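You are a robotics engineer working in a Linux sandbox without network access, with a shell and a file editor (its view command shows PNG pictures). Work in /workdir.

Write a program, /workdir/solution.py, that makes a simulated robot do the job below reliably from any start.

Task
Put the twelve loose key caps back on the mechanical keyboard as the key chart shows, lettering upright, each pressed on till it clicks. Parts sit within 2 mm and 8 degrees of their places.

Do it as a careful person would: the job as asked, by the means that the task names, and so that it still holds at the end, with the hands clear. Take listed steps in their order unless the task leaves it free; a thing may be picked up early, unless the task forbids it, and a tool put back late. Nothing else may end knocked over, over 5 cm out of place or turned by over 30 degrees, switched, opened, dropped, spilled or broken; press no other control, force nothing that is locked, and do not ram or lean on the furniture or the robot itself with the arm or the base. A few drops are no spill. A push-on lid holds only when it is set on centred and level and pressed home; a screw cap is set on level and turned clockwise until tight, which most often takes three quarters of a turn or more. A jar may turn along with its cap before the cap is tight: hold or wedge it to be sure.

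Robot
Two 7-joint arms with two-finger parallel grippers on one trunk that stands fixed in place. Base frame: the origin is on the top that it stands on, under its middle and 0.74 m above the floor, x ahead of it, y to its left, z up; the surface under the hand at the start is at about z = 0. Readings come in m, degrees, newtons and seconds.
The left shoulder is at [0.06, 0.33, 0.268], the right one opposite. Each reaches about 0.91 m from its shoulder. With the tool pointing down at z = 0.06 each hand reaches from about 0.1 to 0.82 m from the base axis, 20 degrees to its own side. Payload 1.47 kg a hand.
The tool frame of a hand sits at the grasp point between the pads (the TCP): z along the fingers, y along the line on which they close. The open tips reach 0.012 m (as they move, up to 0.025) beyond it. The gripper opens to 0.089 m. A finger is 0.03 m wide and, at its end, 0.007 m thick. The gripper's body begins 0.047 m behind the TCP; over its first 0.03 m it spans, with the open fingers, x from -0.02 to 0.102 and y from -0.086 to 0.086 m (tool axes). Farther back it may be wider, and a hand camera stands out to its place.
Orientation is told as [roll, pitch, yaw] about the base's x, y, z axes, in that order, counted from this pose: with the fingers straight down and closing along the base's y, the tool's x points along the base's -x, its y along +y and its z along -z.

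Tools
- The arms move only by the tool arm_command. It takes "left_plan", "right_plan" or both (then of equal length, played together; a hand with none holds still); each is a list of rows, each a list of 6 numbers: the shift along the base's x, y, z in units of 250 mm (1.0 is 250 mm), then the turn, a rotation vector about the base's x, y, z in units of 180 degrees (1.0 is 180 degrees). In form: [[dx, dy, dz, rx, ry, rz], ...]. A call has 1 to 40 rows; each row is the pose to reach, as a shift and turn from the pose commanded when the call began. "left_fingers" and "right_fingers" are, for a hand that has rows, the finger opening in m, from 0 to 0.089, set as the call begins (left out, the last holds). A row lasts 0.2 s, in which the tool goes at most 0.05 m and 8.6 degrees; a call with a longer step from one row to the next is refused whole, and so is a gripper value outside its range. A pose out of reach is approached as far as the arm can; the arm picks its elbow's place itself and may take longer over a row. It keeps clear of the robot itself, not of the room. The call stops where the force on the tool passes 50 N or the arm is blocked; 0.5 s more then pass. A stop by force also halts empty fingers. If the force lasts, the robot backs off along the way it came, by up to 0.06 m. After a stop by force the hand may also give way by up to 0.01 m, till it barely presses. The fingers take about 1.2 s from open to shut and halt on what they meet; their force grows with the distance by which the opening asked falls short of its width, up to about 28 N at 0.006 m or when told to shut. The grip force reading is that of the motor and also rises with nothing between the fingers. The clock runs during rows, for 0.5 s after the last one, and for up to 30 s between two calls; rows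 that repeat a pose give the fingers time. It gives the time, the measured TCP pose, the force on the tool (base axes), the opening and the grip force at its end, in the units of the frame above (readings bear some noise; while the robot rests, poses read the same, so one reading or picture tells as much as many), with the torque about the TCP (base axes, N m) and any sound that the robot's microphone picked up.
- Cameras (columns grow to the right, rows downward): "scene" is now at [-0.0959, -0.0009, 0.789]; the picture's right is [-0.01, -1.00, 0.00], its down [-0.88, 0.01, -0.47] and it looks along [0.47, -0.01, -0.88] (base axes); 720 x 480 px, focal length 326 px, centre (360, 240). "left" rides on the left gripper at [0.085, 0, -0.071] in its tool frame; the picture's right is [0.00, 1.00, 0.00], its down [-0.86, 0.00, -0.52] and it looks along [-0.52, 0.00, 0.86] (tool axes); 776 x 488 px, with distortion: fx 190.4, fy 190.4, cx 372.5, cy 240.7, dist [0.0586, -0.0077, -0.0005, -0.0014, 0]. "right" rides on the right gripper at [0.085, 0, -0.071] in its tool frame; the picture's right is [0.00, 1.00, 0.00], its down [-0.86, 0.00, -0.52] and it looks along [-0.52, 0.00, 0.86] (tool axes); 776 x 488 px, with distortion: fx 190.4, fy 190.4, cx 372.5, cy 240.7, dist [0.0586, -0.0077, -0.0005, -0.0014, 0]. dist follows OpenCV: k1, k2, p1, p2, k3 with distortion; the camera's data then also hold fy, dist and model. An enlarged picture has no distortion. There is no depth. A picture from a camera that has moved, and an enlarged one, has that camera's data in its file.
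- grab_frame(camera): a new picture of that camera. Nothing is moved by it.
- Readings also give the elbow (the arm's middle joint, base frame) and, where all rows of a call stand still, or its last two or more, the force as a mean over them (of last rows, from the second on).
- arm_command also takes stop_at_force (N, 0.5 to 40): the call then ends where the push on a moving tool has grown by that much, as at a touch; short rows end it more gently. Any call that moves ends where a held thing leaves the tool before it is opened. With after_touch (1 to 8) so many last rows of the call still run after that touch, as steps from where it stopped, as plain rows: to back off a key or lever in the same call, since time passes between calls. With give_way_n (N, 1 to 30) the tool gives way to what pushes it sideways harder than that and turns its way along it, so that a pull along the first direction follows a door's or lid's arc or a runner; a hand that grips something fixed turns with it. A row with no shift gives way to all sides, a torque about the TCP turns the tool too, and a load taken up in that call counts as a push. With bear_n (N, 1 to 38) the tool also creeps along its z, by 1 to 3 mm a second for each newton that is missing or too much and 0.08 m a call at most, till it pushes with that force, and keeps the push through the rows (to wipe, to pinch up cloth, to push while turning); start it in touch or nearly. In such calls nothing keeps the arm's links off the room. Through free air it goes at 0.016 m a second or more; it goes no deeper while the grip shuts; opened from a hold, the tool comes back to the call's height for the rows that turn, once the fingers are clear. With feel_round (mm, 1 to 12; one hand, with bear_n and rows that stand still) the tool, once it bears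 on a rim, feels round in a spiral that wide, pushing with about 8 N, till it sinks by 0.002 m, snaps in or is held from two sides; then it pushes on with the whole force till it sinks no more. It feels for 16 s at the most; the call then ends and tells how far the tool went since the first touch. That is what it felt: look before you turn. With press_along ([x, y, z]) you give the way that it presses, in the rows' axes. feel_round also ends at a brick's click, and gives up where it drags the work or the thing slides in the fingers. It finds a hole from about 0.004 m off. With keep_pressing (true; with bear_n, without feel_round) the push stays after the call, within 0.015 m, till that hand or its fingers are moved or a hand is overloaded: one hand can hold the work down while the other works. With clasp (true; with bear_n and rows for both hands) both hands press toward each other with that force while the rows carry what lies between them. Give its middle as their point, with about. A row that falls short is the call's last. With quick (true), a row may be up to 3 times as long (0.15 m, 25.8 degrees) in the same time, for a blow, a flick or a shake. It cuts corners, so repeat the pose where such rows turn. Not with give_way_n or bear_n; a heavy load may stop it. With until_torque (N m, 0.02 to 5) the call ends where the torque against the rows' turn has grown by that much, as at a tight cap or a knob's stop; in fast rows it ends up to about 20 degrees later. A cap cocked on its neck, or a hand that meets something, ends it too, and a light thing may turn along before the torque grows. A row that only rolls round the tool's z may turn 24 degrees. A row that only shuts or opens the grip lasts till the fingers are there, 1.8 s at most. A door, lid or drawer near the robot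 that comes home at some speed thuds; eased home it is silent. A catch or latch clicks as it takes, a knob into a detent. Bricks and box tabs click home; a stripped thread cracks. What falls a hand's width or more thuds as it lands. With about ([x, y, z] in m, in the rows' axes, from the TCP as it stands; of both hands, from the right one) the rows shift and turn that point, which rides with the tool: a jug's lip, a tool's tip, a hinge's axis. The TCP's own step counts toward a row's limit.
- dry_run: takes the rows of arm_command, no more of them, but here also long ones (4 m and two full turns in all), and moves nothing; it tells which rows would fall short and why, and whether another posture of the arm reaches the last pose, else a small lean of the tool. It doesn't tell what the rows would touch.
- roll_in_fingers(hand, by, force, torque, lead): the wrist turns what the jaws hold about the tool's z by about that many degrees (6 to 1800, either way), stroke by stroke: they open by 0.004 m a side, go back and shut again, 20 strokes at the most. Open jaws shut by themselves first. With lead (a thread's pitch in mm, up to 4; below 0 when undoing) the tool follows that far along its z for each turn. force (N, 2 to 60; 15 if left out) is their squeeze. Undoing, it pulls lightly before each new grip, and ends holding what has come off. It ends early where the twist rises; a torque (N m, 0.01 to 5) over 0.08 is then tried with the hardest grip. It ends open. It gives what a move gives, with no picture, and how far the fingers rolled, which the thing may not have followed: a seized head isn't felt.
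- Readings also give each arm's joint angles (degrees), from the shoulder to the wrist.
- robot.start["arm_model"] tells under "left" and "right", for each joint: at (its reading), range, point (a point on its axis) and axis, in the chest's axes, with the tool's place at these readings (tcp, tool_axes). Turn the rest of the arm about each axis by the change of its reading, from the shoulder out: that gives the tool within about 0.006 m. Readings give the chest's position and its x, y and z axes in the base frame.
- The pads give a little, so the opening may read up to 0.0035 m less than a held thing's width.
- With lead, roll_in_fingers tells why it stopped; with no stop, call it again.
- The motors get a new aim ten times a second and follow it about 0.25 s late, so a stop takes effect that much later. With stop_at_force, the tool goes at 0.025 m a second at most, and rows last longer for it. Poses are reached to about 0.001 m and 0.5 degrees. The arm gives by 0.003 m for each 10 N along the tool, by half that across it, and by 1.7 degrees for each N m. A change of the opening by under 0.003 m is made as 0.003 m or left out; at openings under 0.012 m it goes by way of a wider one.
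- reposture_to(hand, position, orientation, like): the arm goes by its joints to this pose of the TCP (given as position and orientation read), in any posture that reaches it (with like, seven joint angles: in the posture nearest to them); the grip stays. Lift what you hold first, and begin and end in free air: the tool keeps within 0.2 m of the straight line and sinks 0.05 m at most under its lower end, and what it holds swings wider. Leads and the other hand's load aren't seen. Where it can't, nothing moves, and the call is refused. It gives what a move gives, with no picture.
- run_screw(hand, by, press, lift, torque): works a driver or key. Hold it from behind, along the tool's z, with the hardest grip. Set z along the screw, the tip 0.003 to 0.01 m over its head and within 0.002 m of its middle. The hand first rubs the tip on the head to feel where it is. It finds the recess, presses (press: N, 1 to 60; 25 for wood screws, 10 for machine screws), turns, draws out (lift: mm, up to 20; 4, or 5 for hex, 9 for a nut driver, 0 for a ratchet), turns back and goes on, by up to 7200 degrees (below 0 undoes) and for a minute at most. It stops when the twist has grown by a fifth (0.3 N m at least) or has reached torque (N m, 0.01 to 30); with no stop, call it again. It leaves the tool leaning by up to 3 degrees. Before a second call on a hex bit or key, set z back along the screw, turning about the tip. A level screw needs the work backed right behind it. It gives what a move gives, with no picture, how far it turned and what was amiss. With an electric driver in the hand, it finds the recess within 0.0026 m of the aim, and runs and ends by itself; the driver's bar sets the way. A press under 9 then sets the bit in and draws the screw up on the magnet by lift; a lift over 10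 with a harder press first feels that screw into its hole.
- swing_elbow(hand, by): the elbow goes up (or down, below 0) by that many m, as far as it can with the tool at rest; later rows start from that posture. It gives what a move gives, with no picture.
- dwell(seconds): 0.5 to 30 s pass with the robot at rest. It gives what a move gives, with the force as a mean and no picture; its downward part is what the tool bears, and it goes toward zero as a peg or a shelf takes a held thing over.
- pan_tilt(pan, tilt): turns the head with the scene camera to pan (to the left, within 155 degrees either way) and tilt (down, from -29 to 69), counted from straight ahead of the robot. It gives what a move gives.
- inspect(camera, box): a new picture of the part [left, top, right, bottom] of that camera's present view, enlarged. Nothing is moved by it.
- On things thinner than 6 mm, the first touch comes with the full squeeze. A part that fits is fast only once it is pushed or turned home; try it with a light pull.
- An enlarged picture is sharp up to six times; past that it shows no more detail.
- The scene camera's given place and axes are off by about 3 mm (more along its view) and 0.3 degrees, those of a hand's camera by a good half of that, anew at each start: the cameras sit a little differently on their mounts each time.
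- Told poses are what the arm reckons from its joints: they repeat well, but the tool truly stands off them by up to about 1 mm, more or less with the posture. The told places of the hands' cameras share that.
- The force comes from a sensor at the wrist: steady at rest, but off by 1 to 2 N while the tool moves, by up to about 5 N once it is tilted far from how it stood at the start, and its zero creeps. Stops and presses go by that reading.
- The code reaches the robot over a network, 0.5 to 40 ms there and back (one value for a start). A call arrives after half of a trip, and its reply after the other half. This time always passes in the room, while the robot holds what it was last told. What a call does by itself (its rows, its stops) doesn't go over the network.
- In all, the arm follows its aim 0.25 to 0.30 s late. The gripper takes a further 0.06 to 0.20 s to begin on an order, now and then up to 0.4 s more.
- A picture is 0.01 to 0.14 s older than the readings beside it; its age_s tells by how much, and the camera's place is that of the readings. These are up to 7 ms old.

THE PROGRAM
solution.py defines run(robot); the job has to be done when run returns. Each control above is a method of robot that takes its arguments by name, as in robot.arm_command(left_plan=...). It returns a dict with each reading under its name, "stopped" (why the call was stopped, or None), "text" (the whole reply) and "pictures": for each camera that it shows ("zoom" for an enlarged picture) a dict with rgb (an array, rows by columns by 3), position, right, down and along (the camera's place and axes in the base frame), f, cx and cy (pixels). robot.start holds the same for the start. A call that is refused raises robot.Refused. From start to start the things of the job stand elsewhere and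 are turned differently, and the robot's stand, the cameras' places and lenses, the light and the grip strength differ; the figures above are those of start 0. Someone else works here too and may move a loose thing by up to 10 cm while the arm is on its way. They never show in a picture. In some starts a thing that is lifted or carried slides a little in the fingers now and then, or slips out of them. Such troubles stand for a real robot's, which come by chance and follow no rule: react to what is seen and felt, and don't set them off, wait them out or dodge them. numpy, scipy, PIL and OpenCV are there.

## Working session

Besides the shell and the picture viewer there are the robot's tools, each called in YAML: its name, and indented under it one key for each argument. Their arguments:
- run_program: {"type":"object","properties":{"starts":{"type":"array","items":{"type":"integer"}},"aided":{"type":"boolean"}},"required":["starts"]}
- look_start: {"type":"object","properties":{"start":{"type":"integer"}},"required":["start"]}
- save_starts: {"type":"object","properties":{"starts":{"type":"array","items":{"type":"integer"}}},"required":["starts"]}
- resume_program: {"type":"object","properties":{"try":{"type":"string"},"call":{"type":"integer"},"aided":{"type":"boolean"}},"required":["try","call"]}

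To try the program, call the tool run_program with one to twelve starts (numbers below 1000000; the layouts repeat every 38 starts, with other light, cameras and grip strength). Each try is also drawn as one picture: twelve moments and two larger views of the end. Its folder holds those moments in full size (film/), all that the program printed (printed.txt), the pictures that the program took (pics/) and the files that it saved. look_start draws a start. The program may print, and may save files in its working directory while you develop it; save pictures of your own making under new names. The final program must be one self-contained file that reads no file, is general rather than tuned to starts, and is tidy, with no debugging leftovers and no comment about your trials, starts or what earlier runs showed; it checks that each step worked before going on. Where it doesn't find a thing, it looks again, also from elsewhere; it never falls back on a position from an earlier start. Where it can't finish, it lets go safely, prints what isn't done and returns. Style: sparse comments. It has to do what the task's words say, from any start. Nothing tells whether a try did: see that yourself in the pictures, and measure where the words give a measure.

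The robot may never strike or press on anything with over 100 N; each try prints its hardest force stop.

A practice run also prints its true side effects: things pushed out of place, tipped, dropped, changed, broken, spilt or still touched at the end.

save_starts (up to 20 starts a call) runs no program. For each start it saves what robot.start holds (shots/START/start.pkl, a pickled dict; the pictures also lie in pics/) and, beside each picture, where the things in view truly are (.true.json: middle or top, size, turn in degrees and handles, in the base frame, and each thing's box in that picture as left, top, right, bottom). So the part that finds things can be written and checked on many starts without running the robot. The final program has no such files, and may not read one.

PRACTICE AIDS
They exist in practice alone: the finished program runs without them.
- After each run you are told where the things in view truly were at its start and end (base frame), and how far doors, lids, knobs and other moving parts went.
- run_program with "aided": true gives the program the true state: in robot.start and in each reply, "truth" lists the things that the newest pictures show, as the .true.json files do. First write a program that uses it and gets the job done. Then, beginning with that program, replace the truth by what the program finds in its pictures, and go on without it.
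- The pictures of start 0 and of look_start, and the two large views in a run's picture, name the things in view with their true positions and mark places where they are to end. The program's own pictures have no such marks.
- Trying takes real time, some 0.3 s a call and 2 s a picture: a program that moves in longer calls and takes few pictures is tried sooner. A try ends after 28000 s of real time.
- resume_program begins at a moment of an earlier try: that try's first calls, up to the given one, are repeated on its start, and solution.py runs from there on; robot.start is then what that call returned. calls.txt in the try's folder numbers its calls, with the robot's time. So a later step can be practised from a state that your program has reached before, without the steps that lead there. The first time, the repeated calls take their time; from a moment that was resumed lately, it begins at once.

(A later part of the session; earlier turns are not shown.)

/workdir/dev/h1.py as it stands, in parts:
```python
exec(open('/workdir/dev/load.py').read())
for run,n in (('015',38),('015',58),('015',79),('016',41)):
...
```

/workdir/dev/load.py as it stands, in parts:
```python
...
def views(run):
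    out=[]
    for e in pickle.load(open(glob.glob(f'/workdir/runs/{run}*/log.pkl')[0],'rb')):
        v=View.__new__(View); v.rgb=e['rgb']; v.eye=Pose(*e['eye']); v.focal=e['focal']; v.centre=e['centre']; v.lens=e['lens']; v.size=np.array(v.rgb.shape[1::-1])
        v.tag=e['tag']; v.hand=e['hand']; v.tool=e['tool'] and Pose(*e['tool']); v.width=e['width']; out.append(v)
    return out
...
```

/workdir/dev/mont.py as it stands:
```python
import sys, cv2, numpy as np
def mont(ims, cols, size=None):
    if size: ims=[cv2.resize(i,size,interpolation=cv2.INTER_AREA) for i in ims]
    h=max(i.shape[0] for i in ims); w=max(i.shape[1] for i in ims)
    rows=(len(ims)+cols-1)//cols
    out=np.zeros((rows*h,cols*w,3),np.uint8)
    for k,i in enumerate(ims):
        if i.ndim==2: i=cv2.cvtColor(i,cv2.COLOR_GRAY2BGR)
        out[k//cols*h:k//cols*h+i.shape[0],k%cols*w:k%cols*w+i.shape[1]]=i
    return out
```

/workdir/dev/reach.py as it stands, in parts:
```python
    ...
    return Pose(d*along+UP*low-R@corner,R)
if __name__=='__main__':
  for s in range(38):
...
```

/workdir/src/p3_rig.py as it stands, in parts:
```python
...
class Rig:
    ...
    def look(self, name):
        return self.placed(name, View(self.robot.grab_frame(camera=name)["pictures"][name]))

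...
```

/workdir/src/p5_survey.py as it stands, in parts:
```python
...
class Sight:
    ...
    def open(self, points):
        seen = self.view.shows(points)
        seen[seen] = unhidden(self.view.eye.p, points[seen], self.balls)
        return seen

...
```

```bash
cd /workdir && for s in 37 29 17 33; do echo == $s; grep -E "^  (seat|push)" runs/018_start$s/notes.txt | paste - - | sed 's/  seat//; s/nudge \[0. 0.\]//; s/push//' | cut -c1-190; done; grep -h "on slot" runs/018_*/notes.txt | awk '{print $4,$5,$6,$7,$8,$9}' | head -20 | tr '\n' ';'
```

```text
== 37
 1 nb [] rubbed 0 	   True 8.5:0 7.4:0 5.3:0 4.3:0 3.5:2 1.3:-0 xy [-0.3 -0. ] F [ 1.2 -0.3 -0.2] 0.0155
 2 nb [-1] rubbed 0 	   True 10.2:0 7.9:0 6.8:0 5.6:0 3.4:1 2.5:1 2.1:6 1.0:6 xy [-0.3  0.1] F [-3.3  1.3  6. ] 0.0155
 6 nb [] rubbed 0 	   True 9.7:0 8.3:0 6.2:-0 5.2:0 3.9:-0 2.5:1 1.3:3 xy [-0.   0.7] F [-0.6  0.2  3. ] 0.0159
 7 nb [-1] rubbed 0 	   True 8.6:0 7.3:-0 6.1:-0 4.2:-0 3.2:0 2.0:3 1.1:3 xy [-0.3  0.2] F [-1.7  0.7  3.4] 0.0159
 3 nb [-1] rubbed 0 	   True 8.9:0 7.8:-0 6.7:-0 4.9:-0 3.8:0 1.2:0 xy [-0.4  0.6] F [-0.3  1.2  0.2] 0.0155
 5 nb [1] rubbed 0 	   True 9.2:0 8.0:0 6.0:0 5.2:0 4.0:-0 2.2:0 1.9:5 1.0:5 xy [0.2 0.1] F [-0.1 -1.6  5.4] 0.0155
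 11 nb [] rubbed 0 	   True 8.4:0 7.5:-0 5.3:0 4.4:0 2.1:0 1.9:3 1.8:6 0.7:10 xy [-0.1  0.2] F [-4.   1.5  9.5] 0.0159
 4 nb [-1] rubbed 0 	   True 8.9:0 8.0:-0 5.8:-0 4.7:-0 2.6:0 1.8:0 0.3:3 xy [0.2 0.1] F [-0.9  0.7  2.7] 0.0159
 10 nb [1] rubbed 1 	   True 9.1:0 7.9:0 6.5:0 5.5:0 3.3:0 2.5:3 2.5:6 2.4:9 0.5:9 xy [-0.3  0. ] F [-3.1  1.3  9.4] 0.0155
 8 nb [-1] rubbed 0 	   True 8.8:0 7.7:-0 5.9:0 5.0:0 3.2:0 2.1:0 1.1:2 1.0:4 0.9:5 -0.3:6 xy [ 0.4 -0.3] F [-0.7  2.3  6.5] 0.0159
 9 nb [1] rubbed 0 	   True 8.8:0 7.5:-0 6.5:-0 5.3:-0 2.9:-1 2.3:1 1.1:3 1.0:6 0.3:8 xy [ 0.3 -0.4] F [-4.   0.2  8. ] 0.0155
 12 nb [-1] rubbed 0 	   True 9.0:0 8.0:0 5.5:0 4.5:0 3.3:1 2.6:3 2.3:7 2.1:9 1.5:14 1.2:16 1.1:18 1.0:21 0.8:26 0.2:25 xy [-0.2 -0. ] F [-5.3  3.  25. ] 0.0155
== 29
 2 nb [] rubbed 0 	   True 9.0:0 8.0:0 6.1:0 4.8:0 3.0:0 2.2:0 1.9:4 1.9:6 0.7:5 xy [-0.4  0. ] F [-1.2  1.4  5.4] 0.0159
 1 nb [1] rubbed 0 	   True 8.9:0 7.8:0 7.0:-0 4.7:-0 3.6:-0 2.0:0 1.8:4 1.6:6 0.8:6 xy [0.2 0.2] F [-1.1  3.5  6.1] 0.0159
 6 nb [] rubbed 0 	   True 8.7:0 7.7:-1 5.5:0 4.3:-0 2.5:0 1.9:0 1.6:3 1.6:4 0.5:6 xy [ 0.1 -0.2] F [-1.1  1.2  5.8] 0.0159
 3 nb [-1] rubbed 1 	   True 8.8:0 7.6:0 6.4:0 4.3:0 3.4:3 3.0:4 2.3:8 1.8:10 1.2:14 1.0:16 0.8:19 -0.0:22 xy [0.3 0. ] F [-6.3 -2.  22. ] 0.0157
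 10 nb [] rubbed 0 	   True 9.2:0 8.1:-0 6.0:1 4.8:0 3.7:-0 3.3:4 1.2:4 xy [-0.5  0.3] F [-1.1  0.6  3.8] 0.0157
 4 nb [-1] rubbed 0 	   True 9.3:0 8.3:0 6.3:-0 4.8:0 2.7:0 1.6:1 1.2:3 1.2:6 0.4:11 xy [ 0.3 -0.2] F [-4.4 -1.3 10.6] 0.0159
 5 nb [1] rubbed 0 	   True 9.9:0 8.5:-0 6.6:0 5.1:0 3.1:0 2.6:1 2.5:5 0.2:2 xy [0.1 0.1] F [0.6 4.2 2.1] 0.0159
 9 nb [1] rubbed 0 	   True 9.2:0 6.9:-0 6.0:0 3.8:0 2.8:0 0.7:0 0.3:2 -0.8:4 xy [ 0.2 -0.6] F [ 0.  -0.5  3.6] 0.0159
 11 nb [-1] rubbed 0 	   True 9.5:0 7.2:0 6.3:-0 4.0:0 3.2:-0 1.9:2 1.3:5 0.1:7 xy [ 0.4 -0.1] F [-1.1  1.8  7.2] 0.0157
 12 nb [-1] rubbed 0 	   True 9.4:0 7.9:0 5.8:-0 4.9:-0 3.8:0 3.4:6 3.1:8 2.9:11 2.9:17 2.8:20 2.8:21 2.7:28 2.6:29 0.4:27 xy [0.2 0.2] F [-3.4  5.9 26.6] 0.0159
 7 nb [-1] rubbed 0 	   True 9.0:0 7.5:0 5.5:-0 4.2:0 2.1:0 1.5:1 0.6:4 xy [0.3 0. ] F [-0.8  2.5  3.8] 0.0159
 8 nb [-1] rubbed 0 	   True 8.4:0 7.3:-0 6.4:-0 4.3:-0 4.0:1 3.5:5 3.2:8 2.8:12 2.7:18 1.1:17 xy [0.5 0.3] F [-3.5  3.2 16.9] 0.0157
== 17
 12 nb [] rubbed 0 	   True 9.0:0 7.9:0 5.7:0 4.7:0 3.6:0 2.0:1 1.9:3 1.0:5 xy [0.1 0.2] F [-0.3  1.6  5.1] 0.0158
 7 nb [] rubbed 0 	   True 9.0:0 7.7:-0 5.8:-0 5.0:-0 3.7:-0 1.7:-0 1.4:2 0.3:3 xy [0.1 0.2] F [0.7 1.6 2.7] 0.0158
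 2 nb [] rubbed 0 	   True 9.3:0 7.9:-0 6.6:-0 4.6:-0 3.2:-0 2.3:0 1.1:3 0.2:4 xy [-0.5 -0.3] F [-2.3 -0.5  4. ] 0.0158
 1 nb [1] rubbed 0 	   True 8.3:0 7.3:0 5.5:0 4.3:0 2.5:1 2.4:2 2.2:4 1.3:6 xy [-0.1 -0.1] F [-1.3  2.7  6.2] 0.0155
 6 nb [1] rubbed 0 	   True 8.8:0 7.8:0 6.6:0 4.3:0 3.4:0 1.9:1 1.7:3 0.5:5 xy [ 0.2 -0.1] F [-2.2  0.2  5.1] 0.0158
 3 nb [-1] rubbed 0 	   True 8.2:0 7.3:-0 5.8:-0 4.1:0 3.1:-0 1.7:2 1.5:4 0.6:6 xy [ 0.5 -0.3] F [ 0.4 -0.5  5.6] 0.0155
 8 nb [-1] rubbed 0 	   True 9.3:0 8.0:0 7.0:0 4.9:0 3.8:0 2.1:0 1.2:3 0.4:5 xy [0.5 0.1] F [-1.9 -0.4  5.2] 0.0158
== 33
 12 nb [] rubbed 0 	   True 9.1:0 8.0:-0 5.8:0 4.8:-0 4.1:0 2.2:1 0.9:2 0.7:5 -0.2:6 xy [0.  0.4] F [-1.3  3.3  6.3] 0.0158
 11 nb [1] rubbed 0 	   True 8.9:0 7.5:0 6.4:0 3.9:-0 3.2:-0 1.8:0 0.7:2 0.6:5 -0.4:8 xy [-0.3  0.2] F [-1.9  2.8  7.7] 0.0155
 10 nb [1] rubbed 0 	   True 8.4:0 7.2:0 6.0:-0 3.7:0 2.7:0 1.1:0 0.9:2 -0.1:6 xy [-0.3  0.1] F [-1.2  2.4  6.1] 0.0158
 4 nb [] rubbed 0 	   True 9.5:0 8.5:-0 6.0:0 4.6:0 3.8:0 2.2:1 2.1:3 0.8:5 xy [-0.2 -0.2] F [-2.  -1.2  5.4] 0.0155
 8 nb [] rubbed 0 	   True 9.0:0 7.8:-0 5.7:-0 4.7:-1 3.3:0 2.0:0 1.6:3 0.6:4 xy [ 0.2 -0.4] F [ 0.5 -1.5  3.9] 0.0158
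 3 nb [1] rubbed 0 	   True 8.4:0 7.2:-0 6.2:0 4.1:-0 2.9:-0 1.9:2 1.0:3 xy [-0.5  0.3] F [0.2 0.5 3.2] 0.0158
 2 nb [1] rubbed 0 	   True 8.5:0 7.2:-0 6.1:0 4.7:0 2.2:0 1.7:1 0.7:2 0.6:4 -0.3:6 xy [-0.4 -0. ] F [-1.7 -2.5  6.2] 0.0158
 1 nb [1] rubbed 0 	   True 9.0:0 7.8:0 6.1:0 4.6:0 3.3:0 1.2:0 0.5:3 0.4:4 -0.6:7 xy [-0.4 -0.1] F [-1.8 -3.4  7. ] 0.0155
 7 nb [1] rubbed 0 	   True 9.5:0 8.0:0 7.0:0 4.6:0 3.4:0 2.2:-0 1.9:3 1.8:9 1.8:10 1.8:15 1.8:16 1.7:20 -1.0:16 xy [-0.5 -0.7] F [-3.1 -4.3 16. ] 0.0155
 6 nb [1] rubbed 0 	   True 8.8:0 7.1:-0 4.8:0 3.8:-0 2.8:-0 1.3:1 0.5:3 0.4:4 -0.6:7 xy [-0.1 -0.5] F [-2.2 -4.4  7.4] 0.0158
 5 nb [1] rubbed 0 	   True 8.8:0 7.8:0 6.6:0 4.3:0 3.5:0 2.2:-0 1.4:2 0.8:5 0.7:7 -0.0:11 xy [-0.1  0.2] F [-2.7 -3.2 10.6] 0.0158
 9 nb [1] rubbed 0 	   True 9.2:0 7.8:0 5.8:0 4.8:-0 3.6:0 1.7:0 0.8:1 0.5:6 -0.3:7 xy [-0.   0.1] F [-2.3  2.8  6.6] 0.0158
0.970 [ 0.3 -0. 0. ];0.982 [-0.2 -0.1 0. ] -0.1;0.976 [ 0.1 -0.3 0. ];0.992 [-0.2 -0.3 0. ] 0.1;0.983 [0.6 0.1 0. ] 0.1;0.982 [-0. -0.2 0. ] 0.5;0.983 [0.1 0.4 0. ] -0.2;0.988 [-0.1 -0.4 -0. ] -0.1;0.992 [-0.3 0.2 0. ] 0.1;0.992 [-0.4 -0.3 0. ] 0.2;0.985 [ 0.4 -0.3 0. ];0.981 [ 1.1 -0.7 0. ];0.989 [-0. -0.2 -0. ] 0.3;0.988 [ 0.3 -0. -0. ];0.987 [ 0.2 -0.3 0. ];0.986 [ 0.4 -0.1 0. ];0.979 [-0.1 0.4 -0. ] -0.2;0.991 [-0. 0. 0.] -0.2 ;0.987 [0.1 0.2 0. ] -0.3;0.976 [-0.4 -0.1 -0. ] 0.1;
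```

```bash
cd /workdir && grep -B6 -A3 -E "TROUBLE" runs/018_start17/notes.txt | grep -v -E "^  (push|seat|on slot)" | cut -c1-200 | sed 's/np.int64//g' | head -70; echo; grep -B4 -A1 -E "TROUBLE" runs/018_start33/notes.txt runs/018_start37/notes.txt -h | cut -c1-200
```

```text
F11 [ 0.3256 -0.6772  0.    ] -117 Grip(side=0, lean=0, skew=0, offset=-0.005) right [ -52.    9.   -0.  136.   -0.   36. -115.] 0 0.1547
  travel right 1 1 off 3.7 t 126.0
  examine 11 0.975 0.155 [-3.8 -2.5  0. ] 0.0
  gripped 0.0158 27.9 [-0.7 -0.3  0. ]
  in hand 11 0.987 p [-4.2  0.  30.5] r -0.1 w 0.0158 wide 0.988 [-5.3  0.1 31.4] [-0.2 -0.4 -0.1]
  DROP at [ 0.3346 -0.4781  0.0944] 0.0 stopped (right hand): the held thing left the tool; the commanded pose is now the measured one None
TROUBLE F11 slipped out of the fingers
  travel right 1 1 off 0.1 t 145.9
survey 0.7927 [ 0.28   -0.4029  0.    ] -89.8537 0.9395 [(0, 0.0), (0, 0.0), (0, 0.0), (0, 0.0), (0, 0.0), (0, 0.0), (1, 1.0), (3, 0.99), (4, 1.0), (5, 0.99), (6, 0.96), (8, 0.95), (9, 0.97), (10, 0.9
F1 [ 0.4111 -0.0731  0.    ] -38 Grip(side=180, lean=0, skew=0, offset=-0.005) left [ 49.  23.   0. 114.   0.  43.  11.] 0 0.181
--
F3 [ 0.32 -0.73  0.  ] -150 Grip(side=0, lean=0, skew=0, offset=0.005) right [-28.  17. -30. 126.  14.  39. -97.] 0 0.1706
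  travel right 1 1 off 1.0 t 255.0
  examine 3 0.982 0.076 [ 0.3 -0.7  0. ] -0.2
  gripped 0.0165 27.5 [-0.1 -0.7 -0.9]
  in hand 3 0.988 p [ 5.3  0.2 29.6] r -0.2 w 0.0165 wide 0.988 [ 5.   0.3 29.9] [-0.2 -0.1 -0.2]
  DROP at [ 0.3166 -0.7333  0.0801] 0.0 stopped in row 3 (right hand): the held thing left the tool; the commanded pose is now the measured one None
TROUBLE F3 slipped out of the fingers
  travel right 1 2 off 1.2 t 275.8
survey 0.7761 [ 0.2784 -0.4029  0.    ] -89.8093 0.9416 [(0, 0.0), (0, 0.0), (0, 0.0), (0, 0.0), (0, 0.0), (0, 0.0), (0, 0.0), (3, 1.0), (4, 1.0), (5, 0.99), (8, 0.95), (9, 0.97), (10, 0.97)]
F3 [ 0.3261 -0.7294  0.    ] -150 Grip(side=180, lean=0, skew=0, offset=0.005) right [-27.  18. -30. 125.  14.  40.  83.] 0 0.1716
--
F4 [ 0.0765 -0.7146 -0.    ] -28 Grip(side=180, lean=0, skew=0, offset=0.005) right [-55.   1. -32. 145.   1.  34. -60.] 0 0.1371
  travel right 1 1 off 4.1 t 319.2
  examine 4 0.976 0.100 [ 0.2 -1.4  0. ] -0.5
  gripped 0.0158 28.2 [ 0.  -0.2 -0.2]
  in hand 4 0.976 p [-5.2  0.  30.3] r -0.3 w 0.0158 wide 0.987 [-6.8  0.1 31.8] [-0.3 -0.1 -0.2]
  DROP at [ 0.2455 -0.6356  0.0948] 0.0 stopped (right hand): the held thing left the tool; the commanded pose is now the measured one None
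TROUBLE F4 slipped out of the fingers
  travel right 1 2 off 0.5 t 336.4
survey 0.761 [ 0.2783 -0.4023  0.    ] -89.7117 0.942 [(0, 0.0), (0, 0.0), (0, 0.0), (0, 0.0), (0, 0.0), (0, 0.0), (5, 0.99), (8, 0.95), (9, 0.97), (10, 0.97)]
F8 [ 0.142  -0.1121  0.    ] -170 Grip(side=0, lean=0, skew=0, offset=0.005) right [ 70. -33.   0. 176.  -0.  37.  61.] 88 0.0538
--
F5 [ 0.175  -0.3928  0.    ] -147 Grip(side=0, lean=-12, skew=0, offset=0) right [ 24.  -8. -27. 160. 163. -38. 159.] 122 0.0383
  travel right 2 3 off 4.8 t 386.4
  examine 5 0.975 0.073 [ 1.1 -0.8  0. ] 0.0
  gripped 0.0165 28.1 [ 0.1 -0.4  0.1]
  in hand 5 0.977 p [ 2.5 -0.1 30.7] r 1.5 w 0.0165 wide 0.979 [ 2.3 -0.1 30.9] [0.3 0.2 1.5]
TROUBLE the right arm finds no way: it found no way there; nothing moved
TROUBLE the right arm finds no way: it found no way there; nothing moved
TROUBLE the right arm finds no way: it found no way there; nothing moved

  seat 3 nb [1] rubbed 0 nudge [0. 0.]
  push True 8.4:0 7.2:-0 6.2:0 4.1:-0 2.9:-0 1.9:2 1.0:3 xy [-0.5  0.3] F [0.2 0.5 3.2] 0.0158
  on slot 3 0.982 [ 0.2 -0.5  0. ] 0.1
F2 [0.2252 0.3236 0.    ] -149 Grip(side=270, lean=0, skew=0, offset=0) left [ -64.  -23.   51.  162. -149.  -37.   80.] 22 0.0644
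TROUBLE the left arm finds no way: it found no way there; nothing moved
  travel left 1 2 off 1.5 t 255.7
--
F6 [0.29 0.35 0.  ] -90 Grip(side=0, lean=0, skew=0, offset=-0.005) left [ -6. -33.   0. 175.  -0.  37.  84.] 87 0.0542
  travel left 1 1 off 0.7 t 426.5
  examine 6 0.982 0.092 [-0.1  0.7  0. ] -0.2
  gripped 0.0155 27.8 [-0.4  0.4  0.3]
TROUBLE F6 is not between the fingers
  travel left 1 1 off 0.3 t 444.3
--
  travel left 1 2 off 0.2 t 546.1
  examine 9 0.982 0.122 [-1.4 -0.7  0. ] 0.5
  gripped 0.0172 27.5 [-0.   0.1 -0.3]
  in hand 9 0.985 p [-14.7   0.2  29.6] r -0.2 w 0.0172 wide 0.989 [-15.8   0.2  31.3] [ 0.4  1.5 -0.1]
TROUBLE the left arm finds no way: it found no way there; nothing moved
  travel left 1 2 off 0.1 t 560.3
--
F9 [0.5  0.02 0.  ] -120 Grip(side=0, lean=0, skew=0, offset=0) left [ 35.  25.   0. 112.   0.  44.  95.] 0 0.1848
  travel left 1 1 off 0.7 t 450.0
  examine 9 0.991 0.131 [-0.1  0.4  0. ] -0.3
  gripped 0.0159 22.4 [ 0.1  0.1 -0.3]
TROUBLE F9 is not between the fingers
  travel left 1 2 off 0.6 t 464.7
```

```bash
cd /workdir && cat > dev/at.py <<'EOF'
# pictures taken near a robot time: at.py run t0 t1
import sys,glob,re,cv2,os
sys.path.insert(0,'/workdir/dev')
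from mont import mont
def pics(run):
    d=glob.glob(f'/workdir/runs/{run}')[0]
    calls=[l.split() for l in open(d+'/calls.txt') if l[0].isdigit()]
    calls=[c for c in calls if c[3] in ('inspect','grab_frame')]
    files=[f for f in sorted(glob.glob(d+'/pics/*.png'),key=lambda f:int(os.path.basename(f).split('_')[0])) if not os.path.basename(f).startswith('000')]
    return calls,files
if __name__=='__main__':
    ims=[]
    for a in sys.argv[1:]:
        run,t0,t1=a.split(':')
        calls,files=pics(run)
        k=len(files)-len(calls)
        for c,f in zip(calls,files[k:]):
            if float(t0)<=float(c[1])<=float(t1):
                print(c[:2],os.path.basename(f)); im=cv2.imread(f); cv2.putText(im,os.path.basename(f)[:-4],(5,20),0,.7,(0,255,255),2); ims.append(im)
    cv2.imwrite('/tmp/a.png',mont(ims,2 if len(ims)<=4 else 3,None if len(ims)<=4 else (582,366)))
EOF
python3 dev/at.py 018_start33:426:440 018_start37:450:460
```

```text
['396', '426.5'] 438_zoom.png
['406', '436.6'] 448_zoom.png
['408', '450.0'] 450_zoom.png
['413', '455.5'] 456_zoom.png
```

View /tmp/a.png

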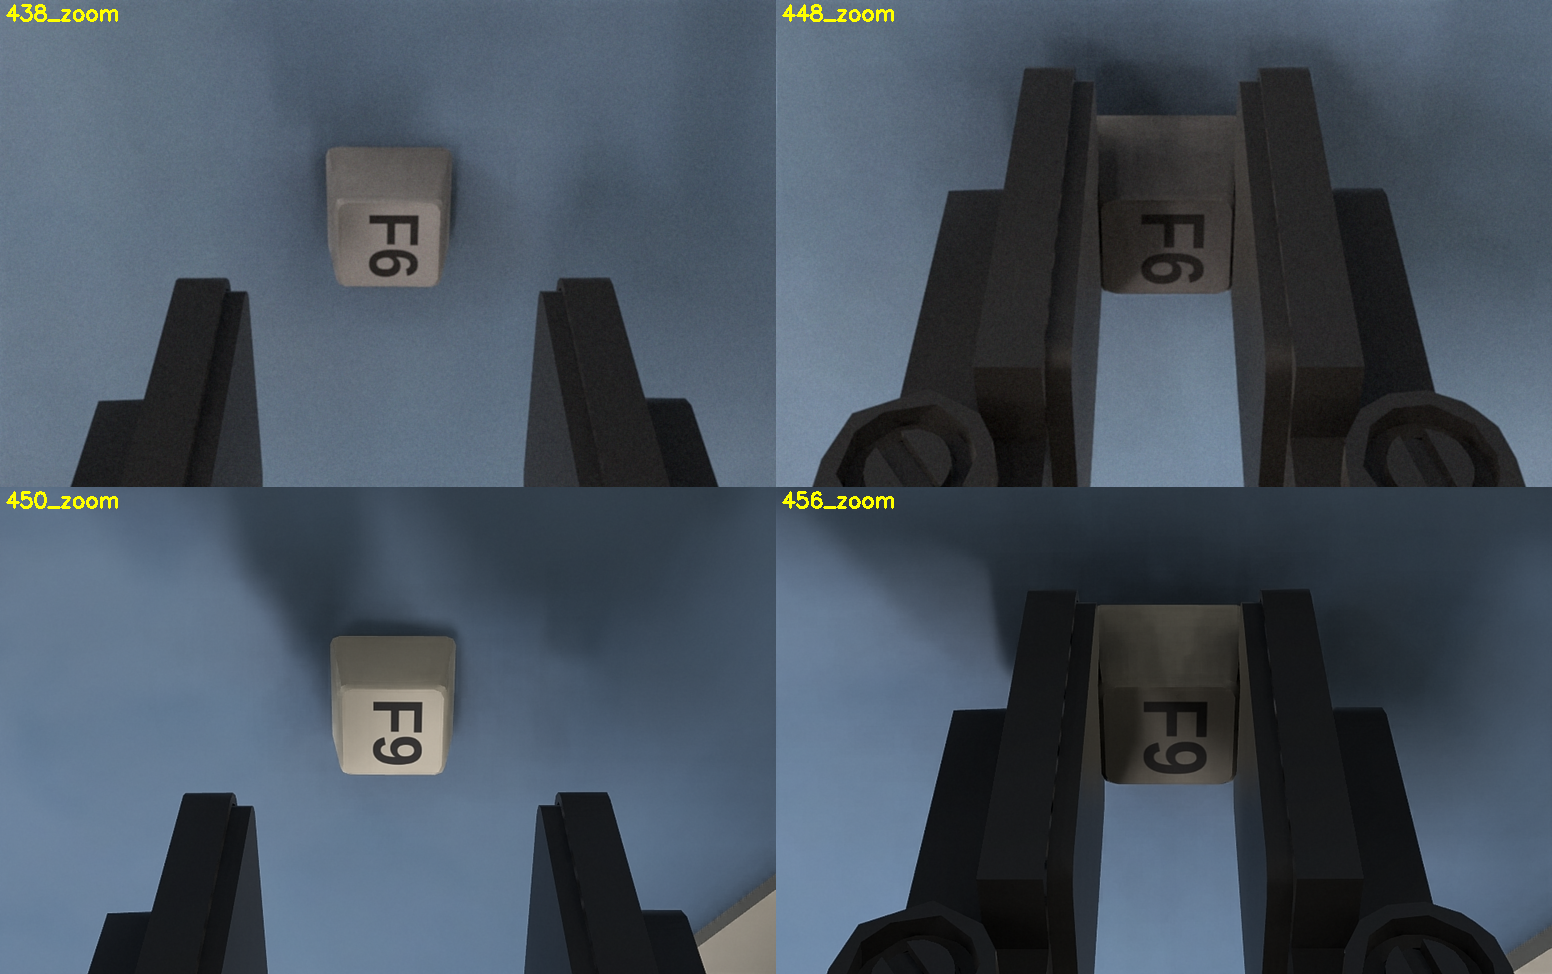

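```bash
cd /workdir && python3 dev/at.py 018_start17:336:338 | tr '\n' ' '; ls runs/018_start17/film | tr '\n' ' '
```

```text
['326', '336.4'] 362_scene.png ['327', '336.4'] 363_left.png ['328', '336.4'] 364_right.png ['329', '338.0'] 365_zoom.png 00_0s.png 01_13s.png 02_36s.png 03_65s.png 04_89s.png 05_113s.png 06_143s.png 07_172s.png 08_215s.png 09_276s.png 10_336s.png 11_401s.png 
```

View /tmp/a.png

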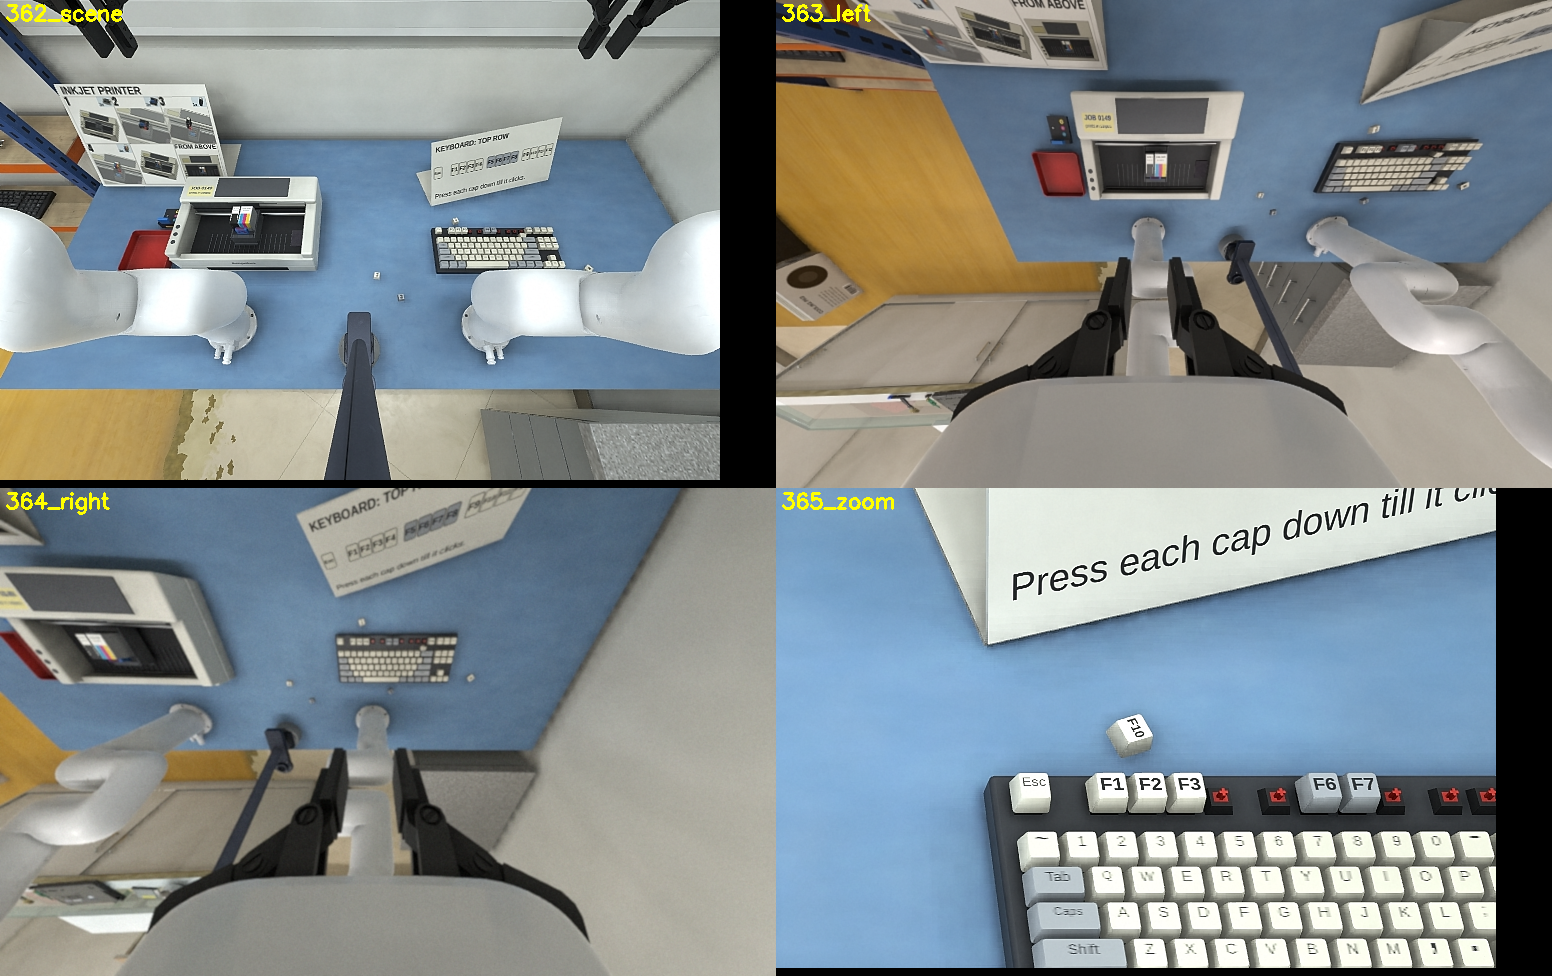

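```bash
cd /workdir && python3 dev/at.py 018_start17:338.01:345 | tr '\n' ' '; python3 dev/at.py 018_start17:337.9:339 018_start17:275:279 | tr '\n' ' '
```

```text
['330', '338.1'] 366_zoom.png ['331', '338.2'] 367_zoom.png ['332', '338.2'] 368_zoom.png ['333', '338.3'] 369_zoom.png ['334', '338.4'] 370_zoom.png ['335', '338.4'] 371_zoom.png ['338', '343.0'] 374_zoom.png ['329', '338.0'] 365_zoom.png ['330', '338.1'] 366_zoom.png ['331', '338.2'] 367_zoom.png ['332', '338.2'] 368_zoom.png ['333', '338.3'] 369_zoom.png ['334', '338.4'] 370_zoom.png ['335', '338.4'] 371_zoom.png ['265', '275.9'] 298_scene.png ['266', '275.9'] 299_left.png ['267', '275.9'] 300_right.png ['268', '277.5'] 301_zoom.png ['269', '277.6'] 302_zoom.png ['270', '277.6'] 303_zoom.png ['271', '277.7'] 304_zoom.png ['272', '277.8'] 305_zoom.png ['273', '277.9'] 306_zoom.png ['274', '277.9'] 307_zoom.png ['275', '277.9'] 308_zoom.png ['276', '278.1'] 309_zoom.png ['277', '278.2'] 310_zoom.png 
```

View /tmp/a.png

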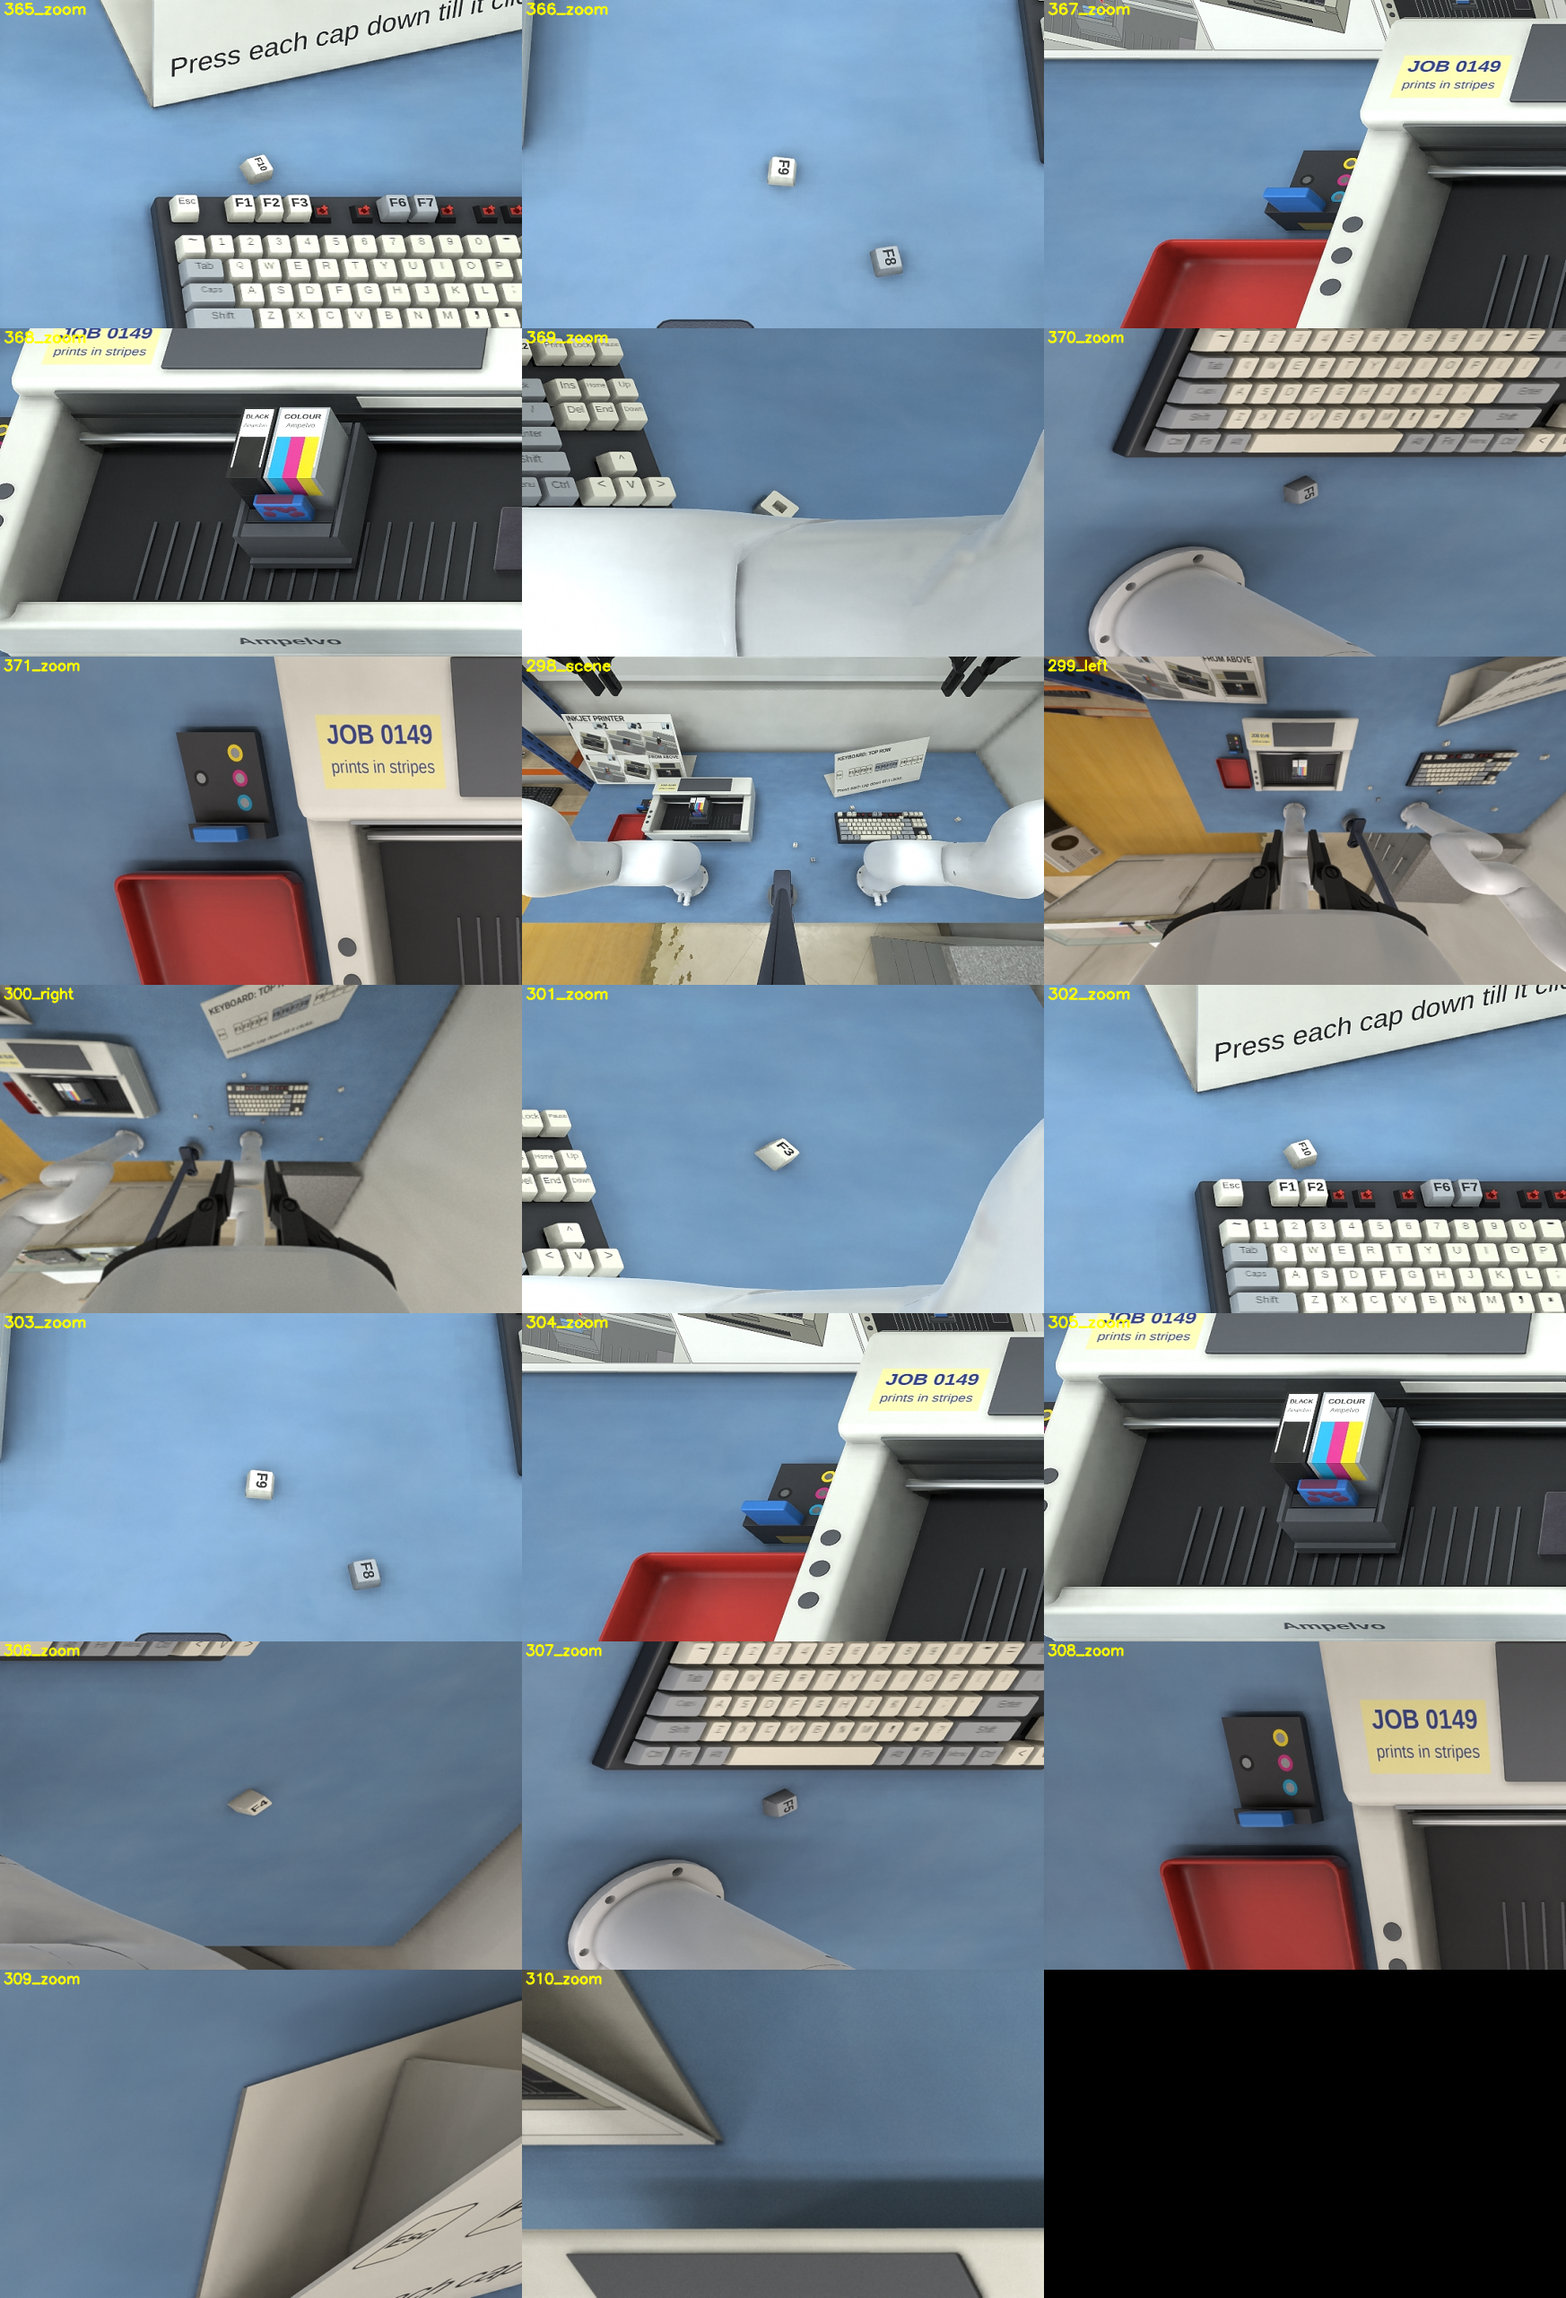

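```bash
cd /workdir && tail -16 runs/018_start17/calls.txt | tr '\n' ';'; echo; grep -B8 -A4 "finds no way" runs/018_start33/notes.txt | tail -14 | cut -c1-200; cat dev/mk.py; cat dev/truthlib.py | head -70
```

```text
373 382.4 s reposture_to;374 385.5 s reposture_to;375 386.4 s reposture_to;376 386.4 s inspect;377 387.7 s arm_command;378 388.6 s arm_command;379 389.6 s arm_command;380 390.6 s arm_command;381 391.9 s arm_command;382 392.9 s arm_command;383 395.0 s arm_command;384 395.0 s inspect;385 396.5 s arm_command;386 397.7 s arm_command;387 399.0 s reposture_to;388 401.1 s arm_command;
--
  push True 8.8:0 7.8:0 6.6:0 4.3:0 3.5:0 2.2:-0 1.4:2 0.8:5 0.7:7 -0.0:11 xy [-0.1  0.2] F [-2.7 -3.2 10.6] 0.0158
  on slot 5 0.984 [ 0.1 -0.2 -0. ] 0.3
F9 [0.1309 0.3954 0.    ] -174 Grip(side=180, lean=64, skew=0, offset=0) left [ 36.  31. -48. 142.   9.  81. 158.] 152 0.0218
  travel right 1 2 off 0.3 t 541.6
  travel left 1 2 off 0.2 t 546.1
  examine 9 0.982 0.122 [-1.4 -0.7  0. ] 0.5
  gripped 0.0172 27.5 [-0.   0.1 -0.3]
  in hand 9 0.985 p [-14.7   0.2  29.6] r -0.2 w 0.0172 wide 0.989 [-15.8   0.2  31.3] [ 0.4  1.5 -0.1]
TROUBLE the left arm finds no way: it found no way there; nothing moved
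  travel left 1 2 off 0.1 t 560.3
survey 0.7314 [0.2308 0.0526 0.    ] -89.7245 0.9623 [(0, 0.0)]
  travel left 1 1 off 0.3 t 566.3
  put down [0.35 0.29 0.  ] -120.0 [0.6 0.2 0. ] True
import sys,json
from lay import things
e=sys.argv[1]; starts=[int(x) for x in sys.argv[2:]]
T={s:[{k:t[k] for k in('name','centre','yaw')} for t in things(s) if t['name'] in('key cap','key chart','mechanical keyboard')] for s in starts}
import pickle
key={s:pickle.load(open(f'../shots/{s}/start.pkl','rb'))['pictures']['scene']['position'].tolist() for s in starts}
src=''.join(open(f'../src/{p}.py').read() for p in sorted(x[7:-3] for x in __import__('glob').glob('../src/p?_*.py')))
src+='\n'+open('truthlib.py').read()+f'\nTRUTH={T!r}\nKEY={key!r}\n'
src+='def which(robot): return min(KEY,key=lambda s:norm(np.array(KEY[s])-robot.start["pictures"]["scene"]["position"]))\n'+open(e).read()
open('../solution.py','w').write(src)
import pickle,time
np.set_printoptions(precision=4,suppress=True,linewidth=200)
def down(yaw): return turn('z',yaw)@TOOL_DOWN
class Exp:
    def __init__(s,robot,T):
        s.rig=Rig(robot); s.robot=robot; s.room=Room(); s.log=[]
        s.caps=[Pose.flat(*t['centre'][:2],t['yaw']) for t in T if t['name']=='key cap']
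        for t in T:
            if t['name']=='mechanical keyboard': s.room.keyboard=Pose.flat(*t['centre'][:2],t['yaw'])
            if t['name']=='key chart': s.room.chart=Pose.flat(*t['centre'][:2],t['yaw'])
        k=s.room.keyboard.p
        s.room.walls=[(np.array([1.,0]),k[0]+.465),(np.array([0,-1.]),-k[1]+.59)]
        c=s.room.cells()
        s.room.clutter=np.maximum(box_distance(c,[k[0]-.12,k[1]+.52,-1],[k[0]+.4,k[1]+1,1]),0)
    def space(s,h,w=None,skip=None):
        return Space(s.rig.arms[h],s.room,w or s.rig.width(h),s.rig.body(h),[c.p+UP*.006 for c in s.caps if c is not skip])
    def travel(s,h,q,goal=None):
        t0=time.time(); r=s.space(h).route(s.rig.joints(h),q)
        if r is None: print('no route',h,s.rig.joints(h),q); return False
        t1=time.time()
        for i,n in enumerate(r):
            try: st=s.rig.reposture(h,n,goal if goal is not None and i==len(r)-1 else s.rig.arms[h].tool(n))
            except Trouble as e: print(e,n); return False
            if st: print('stopped',st); return False
        print('travel',h,len(r),round(t1-t0,1),'off',np.abs(s.rig.joints(h)-q).max().round(1),'t',s.rig.state['t'])
        return True
    def park(s,h): return s.travel(h,np.array([0,0,0,60,0,120,0.])*s.rig.arms[h].sign)
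    def goto(s,h,poses,margin=0.02):
        a=s.rig.arms[h]; q,ix=a.postures(poses)
        if not len(q): return None
        r,b=s.space(h).clearances(q); ok=(r>0.003)&(b>margin)
        if not ok.any(): return None
        j=np.where(ok,norm(q-s.rig.joints(h)),1e9).argmin()
        return ix[j] if s.travel(h,q[j],poses[ix[j]]) else None
    def keep(s,tag,h,v):
        s.log.append(dict(tag=tag,hand=h,rgb=v.rgb,eye=(v.eye.p,v.eye.R),focal=v.focal,centre=v.centre,lens=v.lens,tool=(s.rig.pose(h).p,s.rig.pose(h).R) if h in HANDS else None,width=s.rig.width(h) if h in HANDS else None))
    def save(s): pickle.dump(s.log,open('log.pkl','wb'))
```

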